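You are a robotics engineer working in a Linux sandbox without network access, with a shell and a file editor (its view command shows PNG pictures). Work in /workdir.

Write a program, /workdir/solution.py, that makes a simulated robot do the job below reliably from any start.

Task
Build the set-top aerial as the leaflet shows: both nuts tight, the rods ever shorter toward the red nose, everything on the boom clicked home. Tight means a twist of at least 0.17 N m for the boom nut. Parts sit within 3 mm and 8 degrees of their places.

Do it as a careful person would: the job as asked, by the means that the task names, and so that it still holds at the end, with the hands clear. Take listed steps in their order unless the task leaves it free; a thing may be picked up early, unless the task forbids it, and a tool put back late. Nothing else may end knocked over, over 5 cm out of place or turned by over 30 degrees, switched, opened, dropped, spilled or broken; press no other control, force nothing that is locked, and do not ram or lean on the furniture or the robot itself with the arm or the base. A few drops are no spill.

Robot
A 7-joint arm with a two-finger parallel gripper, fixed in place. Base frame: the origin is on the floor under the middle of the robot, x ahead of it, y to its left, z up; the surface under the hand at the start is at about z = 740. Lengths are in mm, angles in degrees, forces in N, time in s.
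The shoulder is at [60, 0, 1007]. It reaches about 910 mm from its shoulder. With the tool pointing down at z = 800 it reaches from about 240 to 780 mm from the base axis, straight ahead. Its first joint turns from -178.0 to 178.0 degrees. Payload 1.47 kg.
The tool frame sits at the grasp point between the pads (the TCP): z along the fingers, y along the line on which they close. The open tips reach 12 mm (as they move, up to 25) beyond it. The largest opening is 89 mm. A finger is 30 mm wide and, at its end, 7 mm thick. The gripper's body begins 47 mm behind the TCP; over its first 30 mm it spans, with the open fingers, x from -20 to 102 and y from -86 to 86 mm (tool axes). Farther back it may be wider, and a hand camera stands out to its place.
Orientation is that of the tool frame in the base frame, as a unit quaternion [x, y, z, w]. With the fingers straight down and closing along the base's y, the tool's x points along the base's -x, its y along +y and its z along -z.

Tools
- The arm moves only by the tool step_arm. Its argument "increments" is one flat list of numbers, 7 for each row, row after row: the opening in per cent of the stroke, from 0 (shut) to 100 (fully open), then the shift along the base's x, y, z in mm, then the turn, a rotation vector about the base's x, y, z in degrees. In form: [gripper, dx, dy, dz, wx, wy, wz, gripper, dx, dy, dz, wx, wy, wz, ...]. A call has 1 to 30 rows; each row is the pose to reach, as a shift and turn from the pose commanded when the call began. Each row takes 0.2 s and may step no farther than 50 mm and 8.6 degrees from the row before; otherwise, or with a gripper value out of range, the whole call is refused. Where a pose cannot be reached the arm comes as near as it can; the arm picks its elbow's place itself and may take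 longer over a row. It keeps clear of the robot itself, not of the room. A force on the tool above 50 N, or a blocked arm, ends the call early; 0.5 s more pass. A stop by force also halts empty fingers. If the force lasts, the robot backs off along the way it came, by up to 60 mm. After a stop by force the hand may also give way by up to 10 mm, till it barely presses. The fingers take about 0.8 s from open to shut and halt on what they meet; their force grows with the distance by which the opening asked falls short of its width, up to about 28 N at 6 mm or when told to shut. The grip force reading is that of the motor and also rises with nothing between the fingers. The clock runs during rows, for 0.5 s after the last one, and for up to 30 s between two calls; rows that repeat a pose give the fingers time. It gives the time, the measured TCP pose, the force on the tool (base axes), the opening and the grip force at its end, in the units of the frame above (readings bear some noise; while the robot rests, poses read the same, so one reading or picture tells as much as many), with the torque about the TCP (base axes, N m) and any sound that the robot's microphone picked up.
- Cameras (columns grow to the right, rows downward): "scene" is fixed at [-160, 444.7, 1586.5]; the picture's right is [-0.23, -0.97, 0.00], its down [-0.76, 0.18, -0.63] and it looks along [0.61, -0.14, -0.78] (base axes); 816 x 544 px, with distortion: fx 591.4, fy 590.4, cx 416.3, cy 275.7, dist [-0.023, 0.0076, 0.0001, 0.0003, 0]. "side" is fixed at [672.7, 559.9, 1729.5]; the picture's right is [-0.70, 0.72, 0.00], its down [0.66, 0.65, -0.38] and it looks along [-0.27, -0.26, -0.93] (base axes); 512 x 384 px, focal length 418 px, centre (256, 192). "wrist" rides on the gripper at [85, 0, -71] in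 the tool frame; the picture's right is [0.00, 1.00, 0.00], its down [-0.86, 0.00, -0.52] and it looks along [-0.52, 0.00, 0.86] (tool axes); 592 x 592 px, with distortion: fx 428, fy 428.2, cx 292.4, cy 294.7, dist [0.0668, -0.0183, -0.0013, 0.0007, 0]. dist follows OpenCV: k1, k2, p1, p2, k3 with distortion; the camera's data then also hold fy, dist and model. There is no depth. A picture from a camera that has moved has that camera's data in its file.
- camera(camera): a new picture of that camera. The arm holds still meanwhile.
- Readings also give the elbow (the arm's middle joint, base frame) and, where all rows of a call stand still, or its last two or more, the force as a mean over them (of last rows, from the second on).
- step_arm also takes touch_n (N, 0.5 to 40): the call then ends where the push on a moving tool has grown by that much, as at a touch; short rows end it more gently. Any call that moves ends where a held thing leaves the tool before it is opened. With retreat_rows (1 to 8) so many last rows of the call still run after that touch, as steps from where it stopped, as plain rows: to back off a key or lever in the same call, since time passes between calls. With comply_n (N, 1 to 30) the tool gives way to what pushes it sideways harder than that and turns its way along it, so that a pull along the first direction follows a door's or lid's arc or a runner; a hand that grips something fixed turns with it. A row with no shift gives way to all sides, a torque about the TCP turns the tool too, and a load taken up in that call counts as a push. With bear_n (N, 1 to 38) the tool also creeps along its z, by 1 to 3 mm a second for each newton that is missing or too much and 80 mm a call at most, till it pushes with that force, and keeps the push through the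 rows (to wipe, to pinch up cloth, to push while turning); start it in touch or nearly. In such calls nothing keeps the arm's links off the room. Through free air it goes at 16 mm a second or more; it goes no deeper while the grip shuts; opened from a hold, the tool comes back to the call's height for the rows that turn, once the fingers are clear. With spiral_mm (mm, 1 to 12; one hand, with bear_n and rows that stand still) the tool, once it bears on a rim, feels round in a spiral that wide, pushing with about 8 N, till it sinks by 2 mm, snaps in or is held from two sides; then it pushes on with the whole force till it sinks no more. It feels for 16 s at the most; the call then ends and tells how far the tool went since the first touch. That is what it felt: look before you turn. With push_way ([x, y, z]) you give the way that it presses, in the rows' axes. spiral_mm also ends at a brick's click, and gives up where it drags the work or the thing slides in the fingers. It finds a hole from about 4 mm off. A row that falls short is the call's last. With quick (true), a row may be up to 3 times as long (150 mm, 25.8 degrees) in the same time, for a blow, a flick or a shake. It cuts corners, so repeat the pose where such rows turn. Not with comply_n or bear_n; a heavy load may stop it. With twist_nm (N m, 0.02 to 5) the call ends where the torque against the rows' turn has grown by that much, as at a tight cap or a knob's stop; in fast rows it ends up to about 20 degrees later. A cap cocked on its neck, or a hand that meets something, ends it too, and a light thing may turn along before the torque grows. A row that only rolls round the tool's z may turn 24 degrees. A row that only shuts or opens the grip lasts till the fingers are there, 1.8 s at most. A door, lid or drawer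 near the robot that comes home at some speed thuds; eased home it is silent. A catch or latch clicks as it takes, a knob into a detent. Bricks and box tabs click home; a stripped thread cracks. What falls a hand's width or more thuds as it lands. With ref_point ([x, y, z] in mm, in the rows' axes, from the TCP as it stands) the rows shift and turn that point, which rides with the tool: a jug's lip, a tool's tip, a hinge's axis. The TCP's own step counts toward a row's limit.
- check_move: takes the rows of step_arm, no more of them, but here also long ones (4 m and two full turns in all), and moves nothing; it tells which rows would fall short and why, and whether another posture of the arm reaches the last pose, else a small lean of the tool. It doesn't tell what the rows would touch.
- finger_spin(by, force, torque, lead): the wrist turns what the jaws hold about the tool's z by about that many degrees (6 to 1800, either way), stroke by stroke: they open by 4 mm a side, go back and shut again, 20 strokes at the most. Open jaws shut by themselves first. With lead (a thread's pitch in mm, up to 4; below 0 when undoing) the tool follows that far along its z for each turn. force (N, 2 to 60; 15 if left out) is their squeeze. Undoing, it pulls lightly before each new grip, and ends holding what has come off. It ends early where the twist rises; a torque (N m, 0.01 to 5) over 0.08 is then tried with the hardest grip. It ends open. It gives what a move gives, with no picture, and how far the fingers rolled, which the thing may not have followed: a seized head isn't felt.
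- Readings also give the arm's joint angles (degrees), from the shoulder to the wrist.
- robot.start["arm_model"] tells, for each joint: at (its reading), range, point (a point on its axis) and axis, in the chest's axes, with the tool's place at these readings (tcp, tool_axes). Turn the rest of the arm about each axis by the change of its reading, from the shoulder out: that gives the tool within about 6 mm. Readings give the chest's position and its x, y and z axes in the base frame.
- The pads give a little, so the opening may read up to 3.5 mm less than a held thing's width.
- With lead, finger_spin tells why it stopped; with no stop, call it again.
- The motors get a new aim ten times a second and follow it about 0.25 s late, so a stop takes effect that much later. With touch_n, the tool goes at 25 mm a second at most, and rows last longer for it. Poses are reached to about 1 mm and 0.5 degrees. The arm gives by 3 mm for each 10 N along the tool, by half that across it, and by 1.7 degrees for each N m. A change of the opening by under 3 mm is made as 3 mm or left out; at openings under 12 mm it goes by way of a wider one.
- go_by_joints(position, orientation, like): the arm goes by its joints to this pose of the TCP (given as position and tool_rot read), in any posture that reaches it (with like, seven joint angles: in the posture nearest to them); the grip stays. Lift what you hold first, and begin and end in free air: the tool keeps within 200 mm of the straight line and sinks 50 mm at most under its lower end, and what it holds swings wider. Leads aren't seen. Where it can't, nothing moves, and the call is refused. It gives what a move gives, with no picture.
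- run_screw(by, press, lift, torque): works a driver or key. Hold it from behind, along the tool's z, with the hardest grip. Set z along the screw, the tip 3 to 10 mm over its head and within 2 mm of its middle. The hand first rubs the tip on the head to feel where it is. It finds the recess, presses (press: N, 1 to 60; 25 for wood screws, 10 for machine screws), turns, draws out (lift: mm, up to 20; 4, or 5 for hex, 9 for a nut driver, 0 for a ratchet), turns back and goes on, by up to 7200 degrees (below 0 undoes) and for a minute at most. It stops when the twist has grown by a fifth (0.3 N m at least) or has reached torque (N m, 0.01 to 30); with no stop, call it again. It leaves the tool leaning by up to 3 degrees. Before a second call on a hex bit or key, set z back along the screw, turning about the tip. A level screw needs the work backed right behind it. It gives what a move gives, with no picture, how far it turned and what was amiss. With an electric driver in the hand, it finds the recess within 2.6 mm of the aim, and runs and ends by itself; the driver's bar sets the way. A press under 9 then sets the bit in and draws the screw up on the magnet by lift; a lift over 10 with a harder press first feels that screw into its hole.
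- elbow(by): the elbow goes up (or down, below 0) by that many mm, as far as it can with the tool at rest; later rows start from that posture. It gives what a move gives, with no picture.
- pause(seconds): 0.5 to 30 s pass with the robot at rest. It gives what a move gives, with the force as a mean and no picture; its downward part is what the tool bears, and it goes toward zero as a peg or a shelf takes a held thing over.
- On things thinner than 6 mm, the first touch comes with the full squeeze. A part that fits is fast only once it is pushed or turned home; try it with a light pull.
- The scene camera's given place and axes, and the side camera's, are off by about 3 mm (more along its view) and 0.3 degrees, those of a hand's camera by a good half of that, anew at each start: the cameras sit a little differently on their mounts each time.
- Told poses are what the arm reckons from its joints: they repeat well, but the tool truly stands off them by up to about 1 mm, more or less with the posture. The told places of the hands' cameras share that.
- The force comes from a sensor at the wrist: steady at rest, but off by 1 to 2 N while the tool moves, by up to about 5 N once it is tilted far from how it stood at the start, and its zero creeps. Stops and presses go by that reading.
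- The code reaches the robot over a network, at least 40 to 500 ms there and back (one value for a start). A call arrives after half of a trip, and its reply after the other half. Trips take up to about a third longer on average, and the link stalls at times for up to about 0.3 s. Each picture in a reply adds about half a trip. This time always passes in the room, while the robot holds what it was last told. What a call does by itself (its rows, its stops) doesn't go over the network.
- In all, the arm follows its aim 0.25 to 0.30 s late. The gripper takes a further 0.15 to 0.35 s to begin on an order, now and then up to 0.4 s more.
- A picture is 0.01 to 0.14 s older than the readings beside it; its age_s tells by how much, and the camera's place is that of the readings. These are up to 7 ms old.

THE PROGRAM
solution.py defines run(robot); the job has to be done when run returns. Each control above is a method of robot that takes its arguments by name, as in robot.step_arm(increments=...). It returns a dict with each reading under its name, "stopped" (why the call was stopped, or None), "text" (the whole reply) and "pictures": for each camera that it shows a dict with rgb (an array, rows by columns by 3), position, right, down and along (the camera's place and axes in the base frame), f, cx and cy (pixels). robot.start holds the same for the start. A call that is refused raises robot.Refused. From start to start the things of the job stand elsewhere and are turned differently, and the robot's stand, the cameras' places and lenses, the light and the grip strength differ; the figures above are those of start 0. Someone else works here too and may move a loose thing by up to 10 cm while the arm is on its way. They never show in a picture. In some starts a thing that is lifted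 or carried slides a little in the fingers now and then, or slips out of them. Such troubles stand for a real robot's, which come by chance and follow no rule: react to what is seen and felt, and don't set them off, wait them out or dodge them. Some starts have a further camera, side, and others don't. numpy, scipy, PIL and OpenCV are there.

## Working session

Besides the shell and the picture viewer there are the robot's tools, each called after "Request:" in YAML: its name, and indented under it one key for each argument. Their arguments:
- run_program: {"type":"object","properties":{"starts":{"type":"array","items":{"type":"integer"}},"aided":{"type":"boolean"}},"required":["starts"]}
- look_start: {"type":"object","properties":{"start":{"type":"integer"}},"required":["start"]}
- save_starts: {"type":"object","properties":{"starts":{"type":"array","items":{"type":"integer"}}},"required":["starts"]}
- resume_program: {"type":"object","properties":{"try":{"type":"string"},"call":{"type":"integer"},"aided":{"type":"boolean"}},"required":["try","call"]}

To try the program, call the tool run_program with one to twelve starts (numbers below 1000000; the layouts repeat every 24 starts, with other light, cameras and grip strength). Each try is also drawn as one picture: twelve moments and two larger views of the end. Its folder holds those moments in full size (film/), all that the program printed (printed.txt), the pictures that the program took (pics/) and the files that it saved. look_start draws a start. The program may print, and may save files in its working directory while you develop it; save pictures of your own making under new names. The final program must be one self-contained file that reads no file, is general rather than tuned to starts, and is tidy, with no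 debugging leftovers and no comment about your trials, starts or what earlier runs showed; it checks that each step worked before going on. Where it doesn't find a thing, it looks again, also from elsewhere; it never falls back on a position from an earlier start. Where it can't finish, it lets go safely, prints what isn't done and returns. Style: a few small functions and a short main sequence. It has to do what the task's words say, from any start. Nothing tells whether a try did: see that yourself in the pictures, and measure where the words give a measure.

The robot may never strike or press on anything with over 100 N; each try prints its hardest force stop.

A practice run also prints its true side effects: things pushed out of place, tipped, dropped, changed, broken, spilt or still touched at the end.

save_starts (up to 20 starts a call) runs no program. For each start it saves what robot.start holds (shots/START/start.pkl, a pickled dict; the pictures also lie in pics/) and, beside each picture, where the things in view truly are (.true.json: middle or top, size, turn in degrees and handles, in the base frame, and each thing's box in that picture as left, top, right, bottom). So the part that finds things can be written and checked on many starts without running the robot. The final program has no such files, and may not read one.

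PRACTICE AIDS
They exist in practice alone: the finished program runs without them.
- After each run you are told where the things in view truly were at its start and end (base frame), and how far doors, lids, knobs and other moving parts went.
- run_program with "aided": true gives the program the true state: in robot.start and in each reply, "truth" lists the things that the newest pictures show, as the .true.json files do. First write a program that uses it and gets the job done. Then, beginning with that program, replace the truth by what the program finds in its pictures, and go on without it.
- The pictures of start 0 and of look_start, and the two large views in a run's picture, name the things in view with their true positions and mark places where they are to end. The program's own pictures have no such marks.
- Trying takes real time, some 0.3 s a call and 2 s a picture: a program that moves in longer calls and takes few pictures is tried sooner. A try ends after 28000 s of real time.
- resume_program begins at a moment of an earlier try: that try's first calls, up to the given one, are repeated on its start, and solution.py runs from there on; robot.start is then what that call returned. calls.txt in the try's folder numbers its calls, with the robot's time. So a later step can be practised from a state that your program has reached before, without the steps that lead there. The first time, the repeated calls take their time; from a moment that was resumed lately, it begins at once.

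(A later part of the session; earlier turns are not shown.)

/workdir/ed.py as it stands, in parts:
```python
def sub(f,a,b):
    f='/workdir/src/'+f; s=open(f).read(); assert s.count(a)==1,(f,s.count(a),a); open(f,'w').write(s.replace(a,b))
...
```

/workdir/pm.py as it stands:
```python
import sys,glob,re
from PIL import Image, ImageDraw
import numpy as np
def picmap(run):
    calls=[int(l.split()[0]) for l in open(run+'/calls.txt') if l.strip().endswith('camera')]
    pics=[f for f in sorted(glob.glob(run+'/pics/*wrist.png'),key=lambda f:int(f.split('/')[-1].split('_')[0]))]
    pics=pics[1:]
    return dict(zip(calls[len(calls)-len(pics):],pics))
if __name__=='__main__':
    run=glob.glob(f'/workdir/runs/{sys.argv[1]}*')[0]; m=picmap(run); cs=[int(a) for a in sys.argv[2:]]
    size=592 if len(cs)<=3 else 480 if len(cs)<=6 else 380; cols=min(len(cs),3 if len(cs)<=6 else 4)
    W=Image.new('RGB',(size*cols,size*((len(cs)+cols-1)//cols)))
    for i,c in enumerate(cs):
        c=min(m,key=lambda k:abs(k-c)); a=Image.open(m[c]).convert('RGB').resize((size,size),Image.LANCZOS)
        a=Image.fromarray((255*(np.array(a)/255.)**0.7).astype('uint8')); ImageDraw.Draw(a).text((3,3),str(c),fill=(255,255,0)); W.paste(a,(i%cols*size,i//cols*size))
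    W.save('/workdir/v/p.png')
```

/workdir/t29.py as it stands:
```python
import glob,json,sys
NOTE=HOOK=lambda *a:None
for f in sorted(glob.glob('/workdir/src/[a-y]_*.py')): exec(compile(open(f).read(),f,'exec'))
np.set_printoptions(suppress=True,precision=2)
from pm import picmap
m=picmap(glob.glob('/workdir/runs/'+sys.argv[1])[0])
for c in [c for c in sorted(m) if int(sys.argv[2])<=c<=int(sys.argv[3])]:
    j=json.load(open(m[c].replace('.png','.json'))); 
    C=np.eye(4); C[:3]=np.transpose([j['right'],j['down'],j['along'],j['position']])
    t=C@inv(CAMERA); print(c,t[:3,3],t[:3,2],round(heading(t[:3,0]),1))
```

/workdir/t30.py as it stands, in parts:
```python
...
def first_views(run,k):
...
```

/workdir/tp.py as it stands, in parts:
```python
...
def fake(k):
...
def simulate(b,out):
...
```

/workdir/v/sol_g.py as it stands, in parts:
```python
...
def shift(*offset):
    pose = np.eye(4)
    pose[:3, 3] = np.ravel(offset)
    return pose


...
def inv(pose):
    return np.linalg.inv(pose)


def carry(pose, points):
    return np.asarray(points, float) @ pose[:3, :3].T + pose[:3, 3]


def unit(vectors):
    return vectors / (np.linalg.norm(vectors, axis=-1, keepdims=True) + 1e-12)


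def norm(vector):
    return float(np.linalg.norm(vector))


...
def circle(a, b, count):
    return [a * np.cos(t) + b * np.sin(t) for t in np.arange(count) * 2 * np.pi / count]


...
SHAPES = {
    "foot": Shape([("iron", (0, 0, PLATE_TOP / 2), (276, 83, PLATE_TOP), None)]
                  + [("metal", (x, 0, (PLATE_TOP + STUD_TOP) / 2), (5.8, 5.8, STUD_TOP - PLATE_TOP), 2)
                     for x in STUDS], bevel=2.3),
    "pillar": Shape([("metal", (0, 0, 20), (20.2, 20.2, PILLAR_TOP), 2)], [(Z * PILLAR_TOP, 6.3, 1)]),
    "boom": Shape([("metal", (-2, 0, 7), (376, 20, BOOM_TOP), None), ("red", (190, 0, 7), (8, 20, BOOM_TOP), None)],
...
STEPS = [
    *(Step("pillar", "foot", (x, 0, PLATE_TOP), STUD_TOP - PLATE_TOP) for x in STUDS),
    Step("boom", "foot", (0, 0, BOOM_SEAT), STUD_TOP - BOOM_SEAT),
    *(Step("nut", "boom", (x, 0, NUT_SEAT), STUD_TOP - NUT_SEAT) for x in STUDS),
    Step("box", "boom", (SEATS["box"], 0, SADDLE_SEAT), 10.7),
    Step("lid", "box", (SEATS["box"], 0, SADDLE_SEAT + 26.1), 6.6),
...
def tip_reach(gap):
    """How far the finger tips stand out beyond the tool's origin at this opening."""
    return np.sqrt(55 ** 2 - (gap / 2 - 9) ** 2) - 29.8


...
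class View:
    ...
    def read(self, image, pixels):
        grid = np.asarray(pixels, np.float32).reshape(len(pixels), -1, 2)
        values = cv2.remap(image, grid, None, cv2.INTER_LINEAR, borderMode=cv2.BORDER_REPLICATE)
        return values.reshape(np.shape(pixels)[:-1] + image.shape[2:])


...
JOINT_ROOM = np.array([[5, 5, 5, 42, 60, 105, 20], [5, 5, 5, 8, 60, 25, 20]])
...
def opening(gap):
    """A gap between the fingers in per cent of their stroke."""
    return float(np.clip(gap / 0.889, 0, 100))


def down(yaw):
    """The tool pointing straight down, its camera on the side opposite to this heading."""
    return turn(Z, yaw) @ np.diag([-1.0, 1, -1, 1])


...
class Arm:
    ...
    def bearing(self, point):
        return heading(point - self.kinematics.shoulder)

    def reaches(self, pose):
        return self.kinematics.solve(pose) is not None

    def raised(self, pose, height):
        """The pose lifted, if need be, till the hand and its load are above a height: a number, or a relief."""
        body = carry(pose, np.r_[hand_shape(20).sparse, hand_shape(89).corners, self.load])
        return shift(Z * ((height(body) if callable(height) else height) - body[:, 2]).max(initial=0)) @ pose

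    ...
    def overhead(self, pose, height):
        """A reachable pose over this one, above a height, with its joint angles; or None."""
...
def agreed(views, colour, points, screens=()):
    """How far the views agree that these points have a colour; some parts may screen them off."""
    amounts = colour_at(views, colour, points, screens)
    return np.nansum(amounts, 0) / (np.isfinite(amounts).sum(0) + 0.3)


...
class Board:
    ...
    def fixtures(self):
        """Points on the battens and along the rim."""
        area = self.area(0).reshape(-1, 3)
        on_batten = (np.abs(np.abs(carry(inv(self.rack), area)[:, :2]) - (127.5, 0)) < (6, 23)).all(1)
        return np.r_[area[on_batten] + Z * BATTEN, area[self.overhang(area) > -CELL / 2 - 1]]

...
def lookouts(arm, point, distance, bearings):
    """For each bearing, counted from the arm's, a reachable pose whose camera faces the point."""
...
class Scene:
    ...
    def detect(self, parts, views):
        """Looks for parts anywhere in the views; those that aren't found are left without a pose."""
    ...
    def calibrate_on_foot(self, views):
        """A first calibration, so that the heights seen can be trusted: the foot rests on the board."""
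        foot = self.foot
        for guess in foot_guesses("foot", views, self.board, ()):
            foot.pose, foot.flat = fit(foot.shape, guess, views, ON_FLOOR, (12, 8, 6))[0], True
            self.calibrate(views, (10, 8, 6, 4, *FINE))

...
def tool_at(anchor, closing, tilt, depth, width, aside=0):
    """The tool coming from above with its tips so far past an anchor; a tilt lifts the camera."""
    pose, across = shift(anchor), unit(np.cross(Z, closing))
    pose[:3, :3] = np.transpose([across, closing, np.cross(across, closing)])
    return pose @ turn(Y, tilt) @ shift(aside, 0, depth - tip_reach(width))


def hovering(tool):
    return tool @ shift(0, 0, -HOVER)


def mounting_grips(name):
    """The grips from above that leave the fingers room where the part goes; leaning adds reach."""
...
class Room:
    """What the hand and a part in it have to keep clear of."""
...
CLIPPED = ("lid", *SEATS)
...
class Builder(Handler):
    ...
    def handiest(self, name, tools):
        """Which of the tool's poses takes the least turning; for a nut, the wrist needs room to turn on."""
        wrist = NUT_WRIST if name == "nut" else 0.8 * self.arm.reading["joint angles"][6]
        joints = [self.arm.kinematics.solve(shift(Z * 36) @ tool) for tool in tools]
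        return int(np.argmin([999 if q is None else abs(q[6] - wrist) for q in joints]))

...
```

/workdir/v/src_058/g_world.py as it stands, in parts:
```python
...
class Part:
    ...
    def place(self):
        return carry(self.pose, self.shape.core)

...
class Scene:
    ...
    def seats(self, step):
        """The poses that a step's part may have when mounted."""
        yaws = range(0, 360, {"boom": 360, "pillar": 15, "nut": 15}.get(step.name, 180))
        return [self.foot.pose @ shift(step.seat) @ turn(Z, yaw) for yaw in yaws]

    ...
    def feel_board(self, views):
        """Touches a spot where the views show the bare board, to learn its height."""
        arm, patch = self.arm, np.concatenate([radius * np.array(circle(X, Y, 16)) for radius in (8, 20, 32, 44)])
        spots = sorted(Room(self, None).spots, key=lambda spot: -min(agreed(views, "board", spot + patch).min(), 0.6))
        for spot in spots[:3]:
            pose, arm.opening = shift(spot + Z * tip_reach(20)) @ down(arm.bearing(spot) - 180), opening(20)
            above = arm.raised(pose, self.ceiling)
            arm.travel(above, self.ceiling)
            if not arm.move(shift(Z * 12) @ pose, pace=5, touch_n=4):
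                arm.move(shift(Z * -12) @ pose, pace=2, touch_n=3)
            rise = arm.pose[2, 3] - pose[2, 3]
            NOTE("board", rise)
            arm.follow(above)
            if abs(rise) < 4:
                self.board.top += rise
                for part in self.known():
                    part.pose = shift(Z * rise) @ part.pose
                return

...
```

```bash
cd /workdir && export OPENBLAS_NUM_THREADS=1 && cat > t36.py <<'E'
from t30 import *
import t30
t30.NOTE=lambda *a:None
S,views=first_views(sys.argv[1],int(sys.argv[2]))
S.calibrate_on_foot(views); S.detect(S.parts,views); arm=S.arm
patch=np.concatenate([radius * np.array(circle(X, Y, 16)) for radius in (8, 20, 32, 44)])
spots = sorted(Room(S, None).spots, key=lambda spot: -min(agreed(views, "board", spot + patch).min(), 0.6))
for spot in spots[:12]:
    pose=shift(spot + Z * tip_reach(20)) @ down(arm.bearing(spot) - 180)
    print(carry(inv(S.board.pose),spot)[:2].round(),round(float(agreed(views,'board',spot+patch).min()),2),round(norm((spot-arm.kinematics.shoulder)[:2])),arm.reaches(pose),arm.reaches(arm.raised(pose,S.ceiling)),arm.overhead(pose,S.ceiling) is not None)
E
python3 t36.py 059_start242 242; grep -n "\.travel(" src/*.py
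```

```text
[166. 111.] 0.75 769 False False False
[-182.   75.] 0.53 755 False False False
[ 298. -105.] 0.38 601 True True True
[298. 111.] 0.38 802 False False False
[-182.  -21.] 0.34 663 True True True
[-266. -105.] 0.23 621 True True True
[-182.   27.] 0.16 709 True True True
[-170.  -69.] 0.14 614 True True True
[178.  63.] 0.14 724 False False True
[-74. -69.] 0.01 589 True True True
[118. -57.] 0.0 596 True True True
[178. -81.] 0.0 583 True True True
src/g_world.py:231:            self.arm.travel(pose, self.ceiling + 20)
src/g_world.py:350:            arm.travel(pose, TABLE + 200)
src/g_world.py:368:            arm.travel(above, self.ceiling)
src/i_handle.py:31:        arm.travel(aside, scene.ceiling)
src/i_handle.py:84:        arm.travel((arm.overhead(aside, scene.relief) or [aside])[0], scene.relief)
src/i_handle.py:125:        arm.travel(aside, self.scene.ceiling)
src/j_build.py:48:                arm.travel(halfway[0], scene.relief)
src/j_build.py:49:        arm.travel(target, scene.relief)
src/j_build.py:107:        arm.travel(hovering(tool), scene.ceiling)
```

```bash
cd /workdir && export OPENBLAS_NUM_THREADS=1 && python3 - <<'E'
from ed import *
sub('g_world.py','''        """Touches a spot where the views show the bare board, to learn its height."""
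        arm, patch = self.arm, np.concatenate([radius * np.array(circle(X, Y, 16)) for radius in (8, 20, 32, 44)])
        spots = sorted(Room(self, None).spots, key=lambda spot: -min(agreed(views, "board", spot + patch).min(), 0.6))
        for spot in spots[:3]:
            pose, arm.opening = shift(spot + Z * tip_reach(20)) @ down(arm.bearing(spot) - 180), opening(20)
            above = arm.raised(pose, self.ceiling)
''','''        """Touches a spot within reach where the views show the bare board, to learn its height."""
        arm, patch = self.arm, np.concatenate([radius * np.array(circle(X, Y, 16)) for radius in (8, 20, 32, 44)])
        spots = sorted(Room(self, None).spots, key=lambda spot: -min(agreed(views, "board", spot + patch).min(), 0.6))
        poses = [shift(spot + Z * tip_reach(20)) @ down(arm.bearing(spot) - 180) for spot in spots]
        for pose in [pose for pose in poses if arm.reaches(pose) and arm.reaches(arm.raised(pose, self.ceiling))][:3]:
            above, arm.opening = arm.raised(pose, self.ceiling), opening(20)
''')
E
cat > t37.py <<'E'
import sys; sys.argv=['x']
exec(open('tp.py').read().split("if __name__")[0])
for k in range(24):
    b=fake(k); S=b.scene; arm=S.arm; out=[]
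    for st in STEPS:
        seat=S.seats(st)[0]; sh=SHAPES[st.name]
        if st.name in CLIPPED:
            tools=[seat@tool_at(Z*sh.high[2],w,0,0,0) for w in (X,-X)]; t=tools[b.handiest(st.name,tools)]
            if not (arm.reaches(t) and arm.reaches(hovering(t)) and arm.overhead(hovering(t),900)): out.append('press:'+st.name)
        if st.name=='nut':
            t=shift(seat[:3,3]+Z*20)@down(arm.bearing(seat[:3,3])-60)
            if not arm.reaches(t): out.append('nut')
        g=[g for g in mounting_grips(st.name) if not g.cost]; g=g[b.handiest(st.name,[seat@x.tool for x in g])]
        if not (arm.reaches(seat@g.tool) and arm.reaches(hovering(seat@g.tool))): out.append('settle:'+st.name)
    print(k,round(norm(S.foot.place[:2])),out,len(lookouts(arm,S.foot.place,400,(-50, -310, -180, -100, -260))),flush=True)
E
python3 t37.py
```

```text
0 617 [] 5
1 667 [] 5
2 715 ['press:reflector', 'settle:reflector'] 3
3 617 [] 5
4 667 [] 5
5 667 [] 5
6 564 [] 5
7 617 [] 5
8 623 [] 5
9 623 [] 5
10 615 [] 5
11 567 [] 5
12 617 [] 5
13 617 [] 5
14 617 [] 5
15 567 [] 5
16 623 [] 5
17 667 [] 5
18 615 [] 5
19 667 [] 5
20 615 [] 5
21 567 [] 5
22 574 [] 5
23 574 [] 5
```

```bash
cd /workdir && export OPENBLAS_NUM_THREADS=1 && python3 t29.py 058_start231 400 560
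```

```text
405 [187.32 777.41 808.96] [ 0.36  0.34 -0.87] -137.1
414 [ 27.43 658.96 930.83] [ 0.22  0.15 -0.97] -146.2
417 [236.43 635.48 931.35] [-0.18  0.19 -0.97] -46.4
424 [187.44 776.96 807.55] [ 0.36  0.34 -0.87] -137.1
431 [ 27.28 658.09 930.74] [ 0.22  0.15 -0.96] -146.4
436 [235.87 635.17 932.  ] [-0.18  0.19 -0.96] -46.5
439 [196.6  706.96 817.6 ] [-0.24  0.24 -0.94] 44.4
456 [152.71 612.62 979.1 ] [-0. -0. -1.] -154.6
459 [278.88 579.09 979.25] [-0. -0. -1.] -54.5
461 [236.75 675.23 993.74] [ 0.07  0.26 -0.96] 75.4
464 [123.62 726.51 817.41] [ 0.19  0.18 -0.97] 43.0
481 [240.47 317.88 969.36] [-0.  0. -1.] 180.0
484 [340.02 234.19 969.66] [ 0.01  0.   -1.  ] -79.9
486 [380.04 383.88 969.7 ] [-0.  0. -1.] 50.1
489 [352.18 288.72 817.51] [ 0.08  0.34 -0.94] -13.8
508 [398.28 185.26 979.8 ] [-0. -0. -1.] 148.9
511 [440.36  61.57 980.13] [ 0.  0. -1.] -111.1
513 [552.49 168.81 980.18] [-0.  0. -1.] 18.8
516 [467.33 138.23 833.38] [-0.    0.01 -1.  ] -16.7
526 [371.85 424.41 885.81] [-0.  0. -1.] 45.0
536 [371.21 423.59 888.37] [-0.    0.01 -1.  ] 44.9
542 [494.7  254.95 817.54] [ 0.18  0.18 -0.97] -135.1
560 [470.27 227.37 832.28] [ 0.  0. -1.] 75.6
```

```bash
cd /workdir && export OPENBLAS_NUM_THREADS=1 && python3 t29.py 058_start231 360 404; python3 pm.py 058_start231 385 405 414 424 439 464; sed -n 370,440p runs/058_start231/calls.txt | awk '{printf "%s:%s:%s  ", $1,$2,substr($4,1,6)} END {print ""}'
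```

```text
364 [348.26 446.88 887.81] [ 0.01  0.01 -1.  ] 45.2
370 [188.08 776.46 807.37] [ 0.37  0.34 -0.87] 42.4
380 [ 69.55 686.16 960.8 ] [ 0.  0. -1.] -146.2
383 [199.58 671.53 961.26] [-0.01  0.   -1.  ] -46.3
386 [187.3  776.48 808.44] [ 0.36  0.34 -0.87] 42.9
396 [ 69.09 685.2  960.7 ] [-0.  0. -1.] -146.2
399 [199.7  671.81 961.31] [ 0.  0. -1.] -46.3
370:998.9:camera  371:1000.5:step_a  372:1002.6:step_a  373:1003.9:step_a  374:1005.3:step_a  375:1007.2:step_a  376:1012.0:step_a  377:1013.7:step_a  378:1015.1:elbow  379:1016.1:step_a  380:1016.3:camera  381:1021.2:step_a  382:1025.9:step_a  383:1026.2:camera  384:1033.4:step_a  385:1035.5:step_a  386:1035.7:camera  387:1037.5:step_a  388:1039.5:step_a  389:1040.8:step_a  390:1042.8:step_a  391:1044.8:step_a  392:1049.5:step_a  393:1051.1:step_a  394:1052.5:elbow  395:1053.5:step_a  396:1053.7:camera  397:1058.7:step_a  398:1063.5:step_a  399:1063.7:camera  400:1071.8:step_a  401:1076.7:step_a  402:1078.0:step_a  403:1079.2:elbow  404:1081.4:step_a  405:1081.6:camera  406:1084.1:step_a  407:1085.9:step_a  408:1087.3:step_a  409:1088.5:step_a  410:1090.5:step_a  411:1092.5:step_a  412:1093.5:elbow  413:1094.4:step_a  414:1094.6:camera  415:1099.5:step_a  416:1103.4:step_a  417:1103.6:camera  418:1111.7:step_a  419:1116.5:step_a  420:1117.6:elbow  421:1119.7:step_a  422:1121.5:step_a  423:1122.5:step_a  424:1122.7:camera  425:1124.4:step_a  426:1126.3:step_a  427:1127.7:step_a  428:1128.8:step_a  429:1130.9:step_a  430:1132.8:step_a  431:1133.0:camera  432:1137.9:step_a  433:1141.9:step_a  434:1142.9:elbow  435:1143.8:step_a  436:1144.1:camera  437:1151.0:step_a  438:1153.2:step_a  439:1153.3:camera  440:1155.9:step_a  
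```

View /workdir/v/p.png

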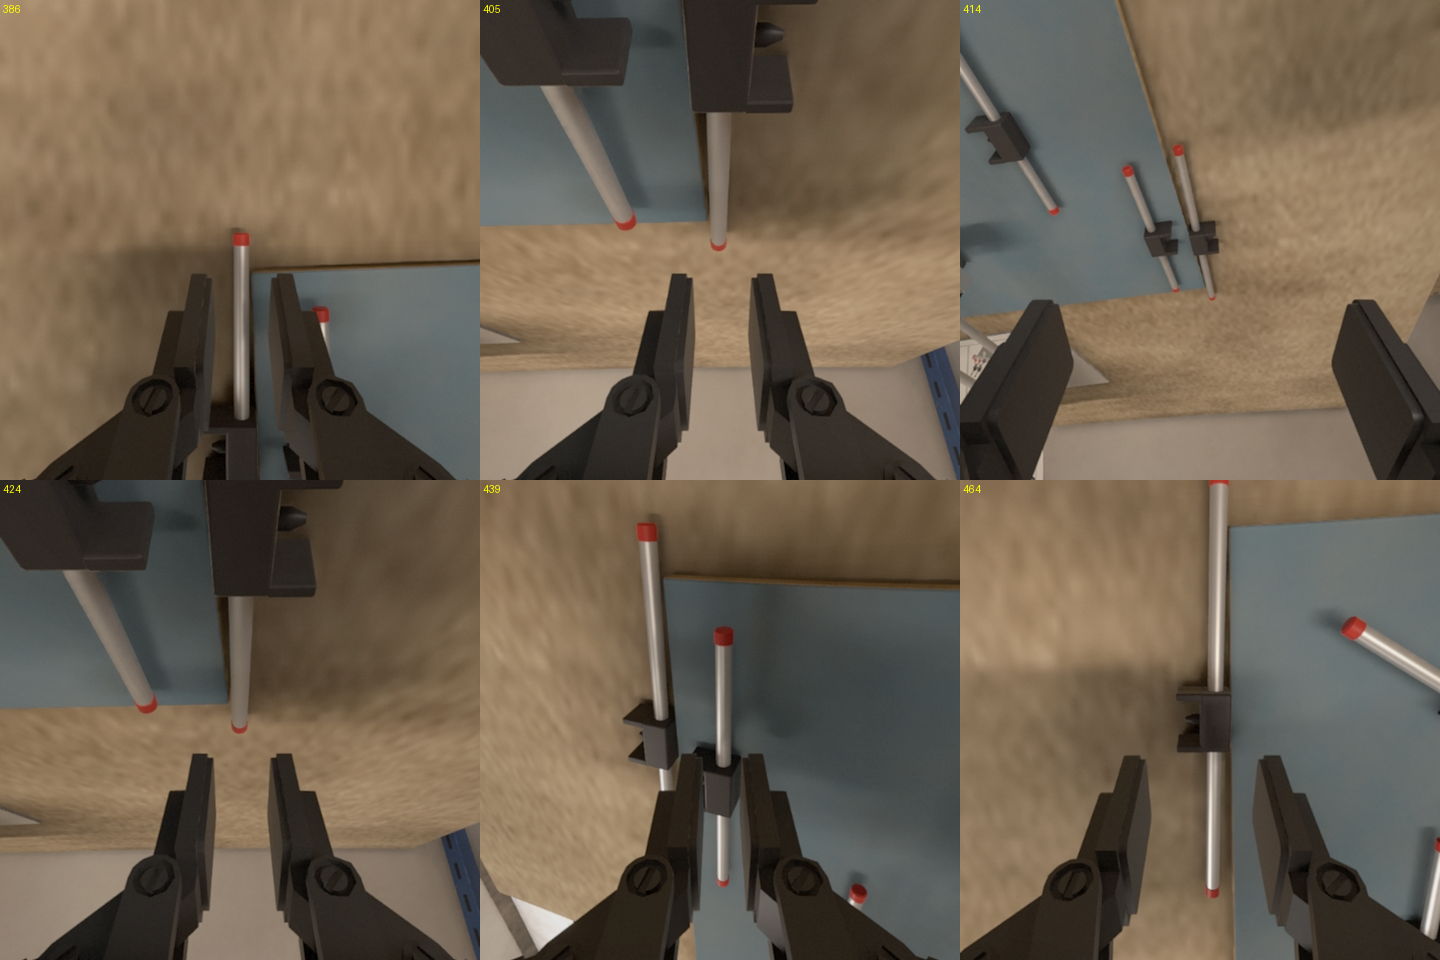

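```bash
cd /workdir && export OPENBLAS_NUM_THREADS=1 && cat > t38.py <<'E'
import sys; sys.argv=['x']
exec(open('tp.py').read().split("if __name__")[0])
U=unit(np.array([1.,-1,0])); V=unit(np.array([1.,1,0]))
for k in range(24):
    b=fake(k); S=b.scene; c=S.board.pose[:3,3]
    print(k,round(c@U),round(c@V),b.arm.kinematics.shoulder.round(),b.arm.pose[:3,3].round(),b.arm.kinematics.limits[0])
E
python3 t38.py; ls t*.py | tr '\n' ' '; grep -l "fake(" t*.py
```

```text
0 50 588 [  60.    0. 1007.] [ 380.  376. 1071.] [-175.  175.]
1 51 638 [  60.    0. 1007.] [ 408.  344. 1026.] [-175.  175.]
2 1 688 [  60.    0. 1007.] [ 402.  352. 1044.] [-175.  175.]
3 51 588 [  60.   -0. 1007.] [ 406.  307. 1072.] [-175.  175.]
4 51 638 [  60.    0. 1007.] [ 260.  300. 1041.] [-175.  175.]
5 51 638 [  60.    0. 1007.] [ 164.  411. 1046.] [-175.  175.]
6 0 537 [  60.   -0. 1007.] [ 110.  404. 1051.] [-175.  175.]
7 -49 588 [  60.   -0. 1007.] [ 402.  230. 1059.] [-175.  175.]
8 -99 589 [  60.    0. 1007.] [ 318.  416. 1085.] [-175.  175.]
9 -99 588 [  60.    0. 1007.] [ 388.   91. 1083.] [-175.  175.]
10 2 588 [  60.    0. 1007.] [ 384.  132. 1098.] [-175.  175.]
11 51 538 [  60.    0. 1007.] [ 443.  133. 1026.] [-175.  175.]
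12 -49 588 [  60.    0. 1007.] [463. -18. 995.] [-175.  175.]
13 -49 588 [  60.   -0. 1007.] [ 410.  343. 1054.] [-175.  175.]
14 -50 588 [  60.   -0. 1007.] [ 436.  200. 1048.] [-175.  175.]
15 -48 538 [  60.   -0. 1007.] [ 221.  453. 1032.] [-175.  175.]
16 100 588 [  60.   -0. 1007.] [286. 302. 992.] [-175.  175.]
17 51 638 [  60.    0. 1007.] [ 149.  420. 1074.] [-175.  175.]
18 1 588 [  60.    0. 1007.] [ 461.   43. 1054.] [-175.  175.]
19 51 638 [  60.    0. 1007.] [ 456.  278. 1028.] [-175.  175.]
20 1 588 [  60.    0. 1007.] [ 197.  318. 1004.] [-175.  175.]
21 51 538 [  60.   -0. 1007.] [ 376.  109. 1066.] [-175.  175.]
22 100 539 [  60.    0. 1007.] [ 447. -119.  991.] [-175.  175.]
23 101 538 [  60.   -0. 1007.] [ 429.  179. 1042.] [-175.  175.]
t1.py t10.py t11.py t12.py t13.py t14.py t15.py t16.py t17.py t18.py t19.py t2.py t20.py t21.py t22.py t23.py t24.py t25.py t26.py t27.py t28.py t29.py t3.py t30.py t31.py t32.py t33.py t34.py t35.py t36.py t37.py t38.py t4.py t5.py t6.py t7.py t8.py t9.py tab.py tb.py td.py tk.py tp.py t16.py
t3.py
t35.py
t37.py
t38.py
t4.py
tp.py
```

```bash
cd /workdir && export OPENBLAS_NUM_THREADS=1 && cat > t39.py <<'E'
import sys; ARGS=sys.argv[1:]; sys.argv=['x']
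exec(open('tp.py').read().split("if __name__")[0])
U=unit(np.array([1.,-1,0])); V=unit(np.array([1.,1,0]))
def moved(k,u,v):
    b=fake(k); S=b.scene; d=shift(U*u+V*v-S.board.pose[:3,3])
    S.board.pose=d@S.board.pose; S.fixtures=S.board.fixtures()
    for p in S.parts: p.pose=d@p.pose
    return b
if __name__=='__main__':
  for a in ARGS:
    k,u,v=map(int,a.split(',')); out=[]; t=time.time(); simulate(moved(k,u,v),out)
    print(a,f'{time.time()-t:.0f}s',' | '.join(out),flush=True)
E
python3 - <<'E' > v/jobs.txt
pos=[(0,688),(100,638),(-100,638),(50,688),(-50,688),(-100,538)]
for i,p in enumerate(pos):
    for k in range(24):
        if i==0 or (k+i)%2==0: print(f'{k},{p[0]},{p[1]}')
E
wc -l v/jobs.txt; (python3 t39.py $(sed -n '1~2p' v/jobs.txt) > v/s0.txt 2>&1 & python3 t39.py $(sed -n '2~2p' v/jobs.txt) > v/s1.txt 2>&1; wait; echo done)
```

```text
84 v/jobs.txt
Still running in the background as job /tmp/bash_jobs.1000/3541fa301288 (pid 15842).
```

```bash
cd /workdir; ls /tmp/bash_jobs.1000/3541fa301288; cat /tmp/bash_jobs.1000/3541fa301288/rc 2>/dev/null; pgrep -af t39 | cut -c1-80; wc -l v/s0.txt v/s1.txt; cat v/s0.txt v/s1.txt | grep -E 'FAIL|could not|Error|SHOVE' | sed 's/  */ /g; s/\[ /[/g; s/ 0>0//g; s/rod //g' | awk '{n=length($0); print substr($0,1,18) " ... " substr($0,n>150?n-150:1)}'
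```

```text
pid
stderr
stdout
waiter
   35 v/s0.txt
   34 v/s1.txt
   69 total
0,-50,688 186s BOO ... 0,-50,688 186s BOOM | nut L15>15 @[-50 -81] | box 90>90 L0>0 @[-75 -81] | FAIL box tilt 90 at [-50. -81. 760.]
4,-50,688 177s pil ... 4,-50,688 177s pillar L15>15 @[-74 -69] | BOOM | nut L15>15 @[-50 -81] | box 101>101 L0>0 @[-74 -105] | FAIL box tilt 90 at [-50. -105. 760.]
8,-50,688 200s pil ... 8,-50,688 200s pillar L15>15 @[-170 -57] | nut L0>0 @[82 -57] | BOOM | boom:c2 | box 90>90 L0>0 @[-99 -69] | FAIL box tilt 90 at [-74. -69. 760.]
12,-50,688 100s nu ... 12,-50,688 100s nut L0>0 @[166 -57] | BOOM | nut L30>30 @[166 -57] | FAIL box tilt 0 at [-26. -58. 773.]
16,-50,688 88s pil ... 16,-50,688 88s pillar L15>15 @[-86 -69] | BOOM | FAIL box tilt 0 at [-25. -58. 773.]
2,-50,688 89s refl ... 2,-50,688 89s reflector* L10>10 @[166 -81] | BOOM | FAIL box tilt 0 at [-26. -58. 773.]
6,-50,688 70s BOOM ... 6,-50,688 70s BOOM | FAIL box tilt 0 at [-25. -57. 773.]
10,-50,688 176s nu ... 10,-50,688 176s nut L0>0 @[166 -57] | BOOM | nut L15>15 @[-2 -81] | box 100>100 L0>0 @[-14 -105] | FAIL box tilt 90 at [10. -105. 760.]
14,-50,688 496s pi ... 14,-50,688 496s pillar L15>15 @[-74 -69] | BOOM | boom:c2 | nut L15>15 @[190 -105] | SHOVE L20 g0 [-10. 10.] | FAIL box tilt 90 at [-18. -73. 760.]
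```

```bash
cd /workdir && export OPENBLAS_NUM_THREADS=1 && cat > t40.py <<'E'
exec(open('t39.py').read().split("if __name__=='__main__':\n  for")[0])
b=fake(2); K=b.arm.kinematics; print(K.limits)
room=JOINT_ROOM.copy()
for m in (42,36,30,24,18,10):
    JOINT_ROOM[0,3]=m; out=[]
    for z in (765,800,850,890):
        out.append(max(r for r in range(600,800,2) if b.arm.reaches(shift(60+r*.7071,r*.7071,z)@down(-100))))
    print(m,out)
JOINT_ROOM[:]=room
for pos in ((0,688),(-50,688),(50,688),(-100,638),(100,638)):
    S=moved(2,*pos).scene
    print(pos,[(st.name,round(norm((S.seats(st)[0][:3,3]-K.shoulder)[:2]))) for st in STEPS if st.name in ('pillar','box','reflector','rod 120')])
E
timeout 500 python3 t40.py; wc -l v/s0.txt v/s1.txt
```

```text
[[-175.  175.]
 [-116.  118.]
 [-175.  175.]
 [  -3.  181.]
 [-175.  175.]
 [ -95.  178.]
 [-175.  175.]]
42 [718, 716, 712, 704]
36 [722, 720, 716, 708]
30 [724, 722, 718, 710]
24 [724, 724, 718, 712]
18 [724, 724, 718, 712]
10 [724, 724, 718, 712]
(0, 688) [('pillar', 690), ('pillar', 676), ('box', 698), ('reflector', 707), ('rod 120', 685)]
(-50, 688) [('pillar', 703), ('pillar', 673), ('box', 712), ('reflector', 724), ('rod 120', 678)]
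(50, 688) [('pillar', 680), ('pillar', 683), ('box', 686), ('reflector', 693), ('rod 120', 697)]
(-100, 638) [('pillar', 672), ('pillar', 623), ('box', 685), ('reflector', 699), ('rod 120', 623)]
(100, 638) [('pillar', 625), ('pillar', 645), ('box', 628), ('reflector', 633), ('rod 120', 665)]
   35 v/s0.txt
   34 v/s1.txt
   69 total
```

```bash
cd /workdir && export OPENBLAS_NUM_THREADS=1 && kill -- -$(cat /tmp/bash_jobs.1000/3541fa301288/pid); cat v/s0.txt v/s1.txt | awk '{split($1,a,","); k=a[2]","a[3]; n[k]++; if ($0 ~ /FAIL|could not/) f[k]++} END {for (k in n) print k, n[k], f[k]+0}'; (timeout 540 python3 t39.py $(for k in 1 3 5 7 9 11 13 15 17 19 21 23; do echo $k,-100,538; done) > v/s2.txt 2>&1 & timeout 540 python3 t39.py $(for k in 0 3 5 8 10 12 14 15 16 18 20 22; do echo $k,0,488; done) > v/s3.txt 2>&1; wait); wc -l v/s2.txt v/s3.txt; cat v/s2.txt v/s3.txt | grep -E 'FAIL|could not|Error|SHOVE' | sed 's/  */ /g; s/\[ /[/g; s/ 0>0//g; s/rod //g' | cut -c1-400
```

```text
100,638 12 0
-100,638 12 0
0,688 24 0
-50,688 9 9
50,688 12 0
  12 v/s2.txt
  12 v/s3.txt
  24 total
```

```bash
cd /workdir && export OPENBLAS_NUM_THREADS=1 && python3 build.py && cp solution.py v/sol_h.py && rm -rf v/src_060 && cp -r src v/src_060 && diff v/sol_g.py solution.py
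```

```text
long match_edges 40
2118 lines; 0 over 120
1316c1316
<         """Touches a spot where the views show the bare board, to learn its height."""
---
>         """Touches a spot within reach where the views show the bare board, to learn its height."""
1319,1321c1319,1321
<         for spot in spots[:3]:
<             pose, arm.opening = shift(spot + Z * tip_reach(20)) @ down(arm.bearing(spot) - 180), opening(20)
<             above = arm.raised(pose, self.ceiling)
---
>         poses = [shift(spot + Z * tip_reach(20)) @ down(arm.bearing(spot) - 180) for spot in spots]
>         for pose in [pose for pose in poses if arm.reaches(pose) and arm.reaches(arm.raised(pose, self.ceiling))][:3]:
>             above, arm.opening = arm.raised(pose, self.ceiling), opening(20)
```

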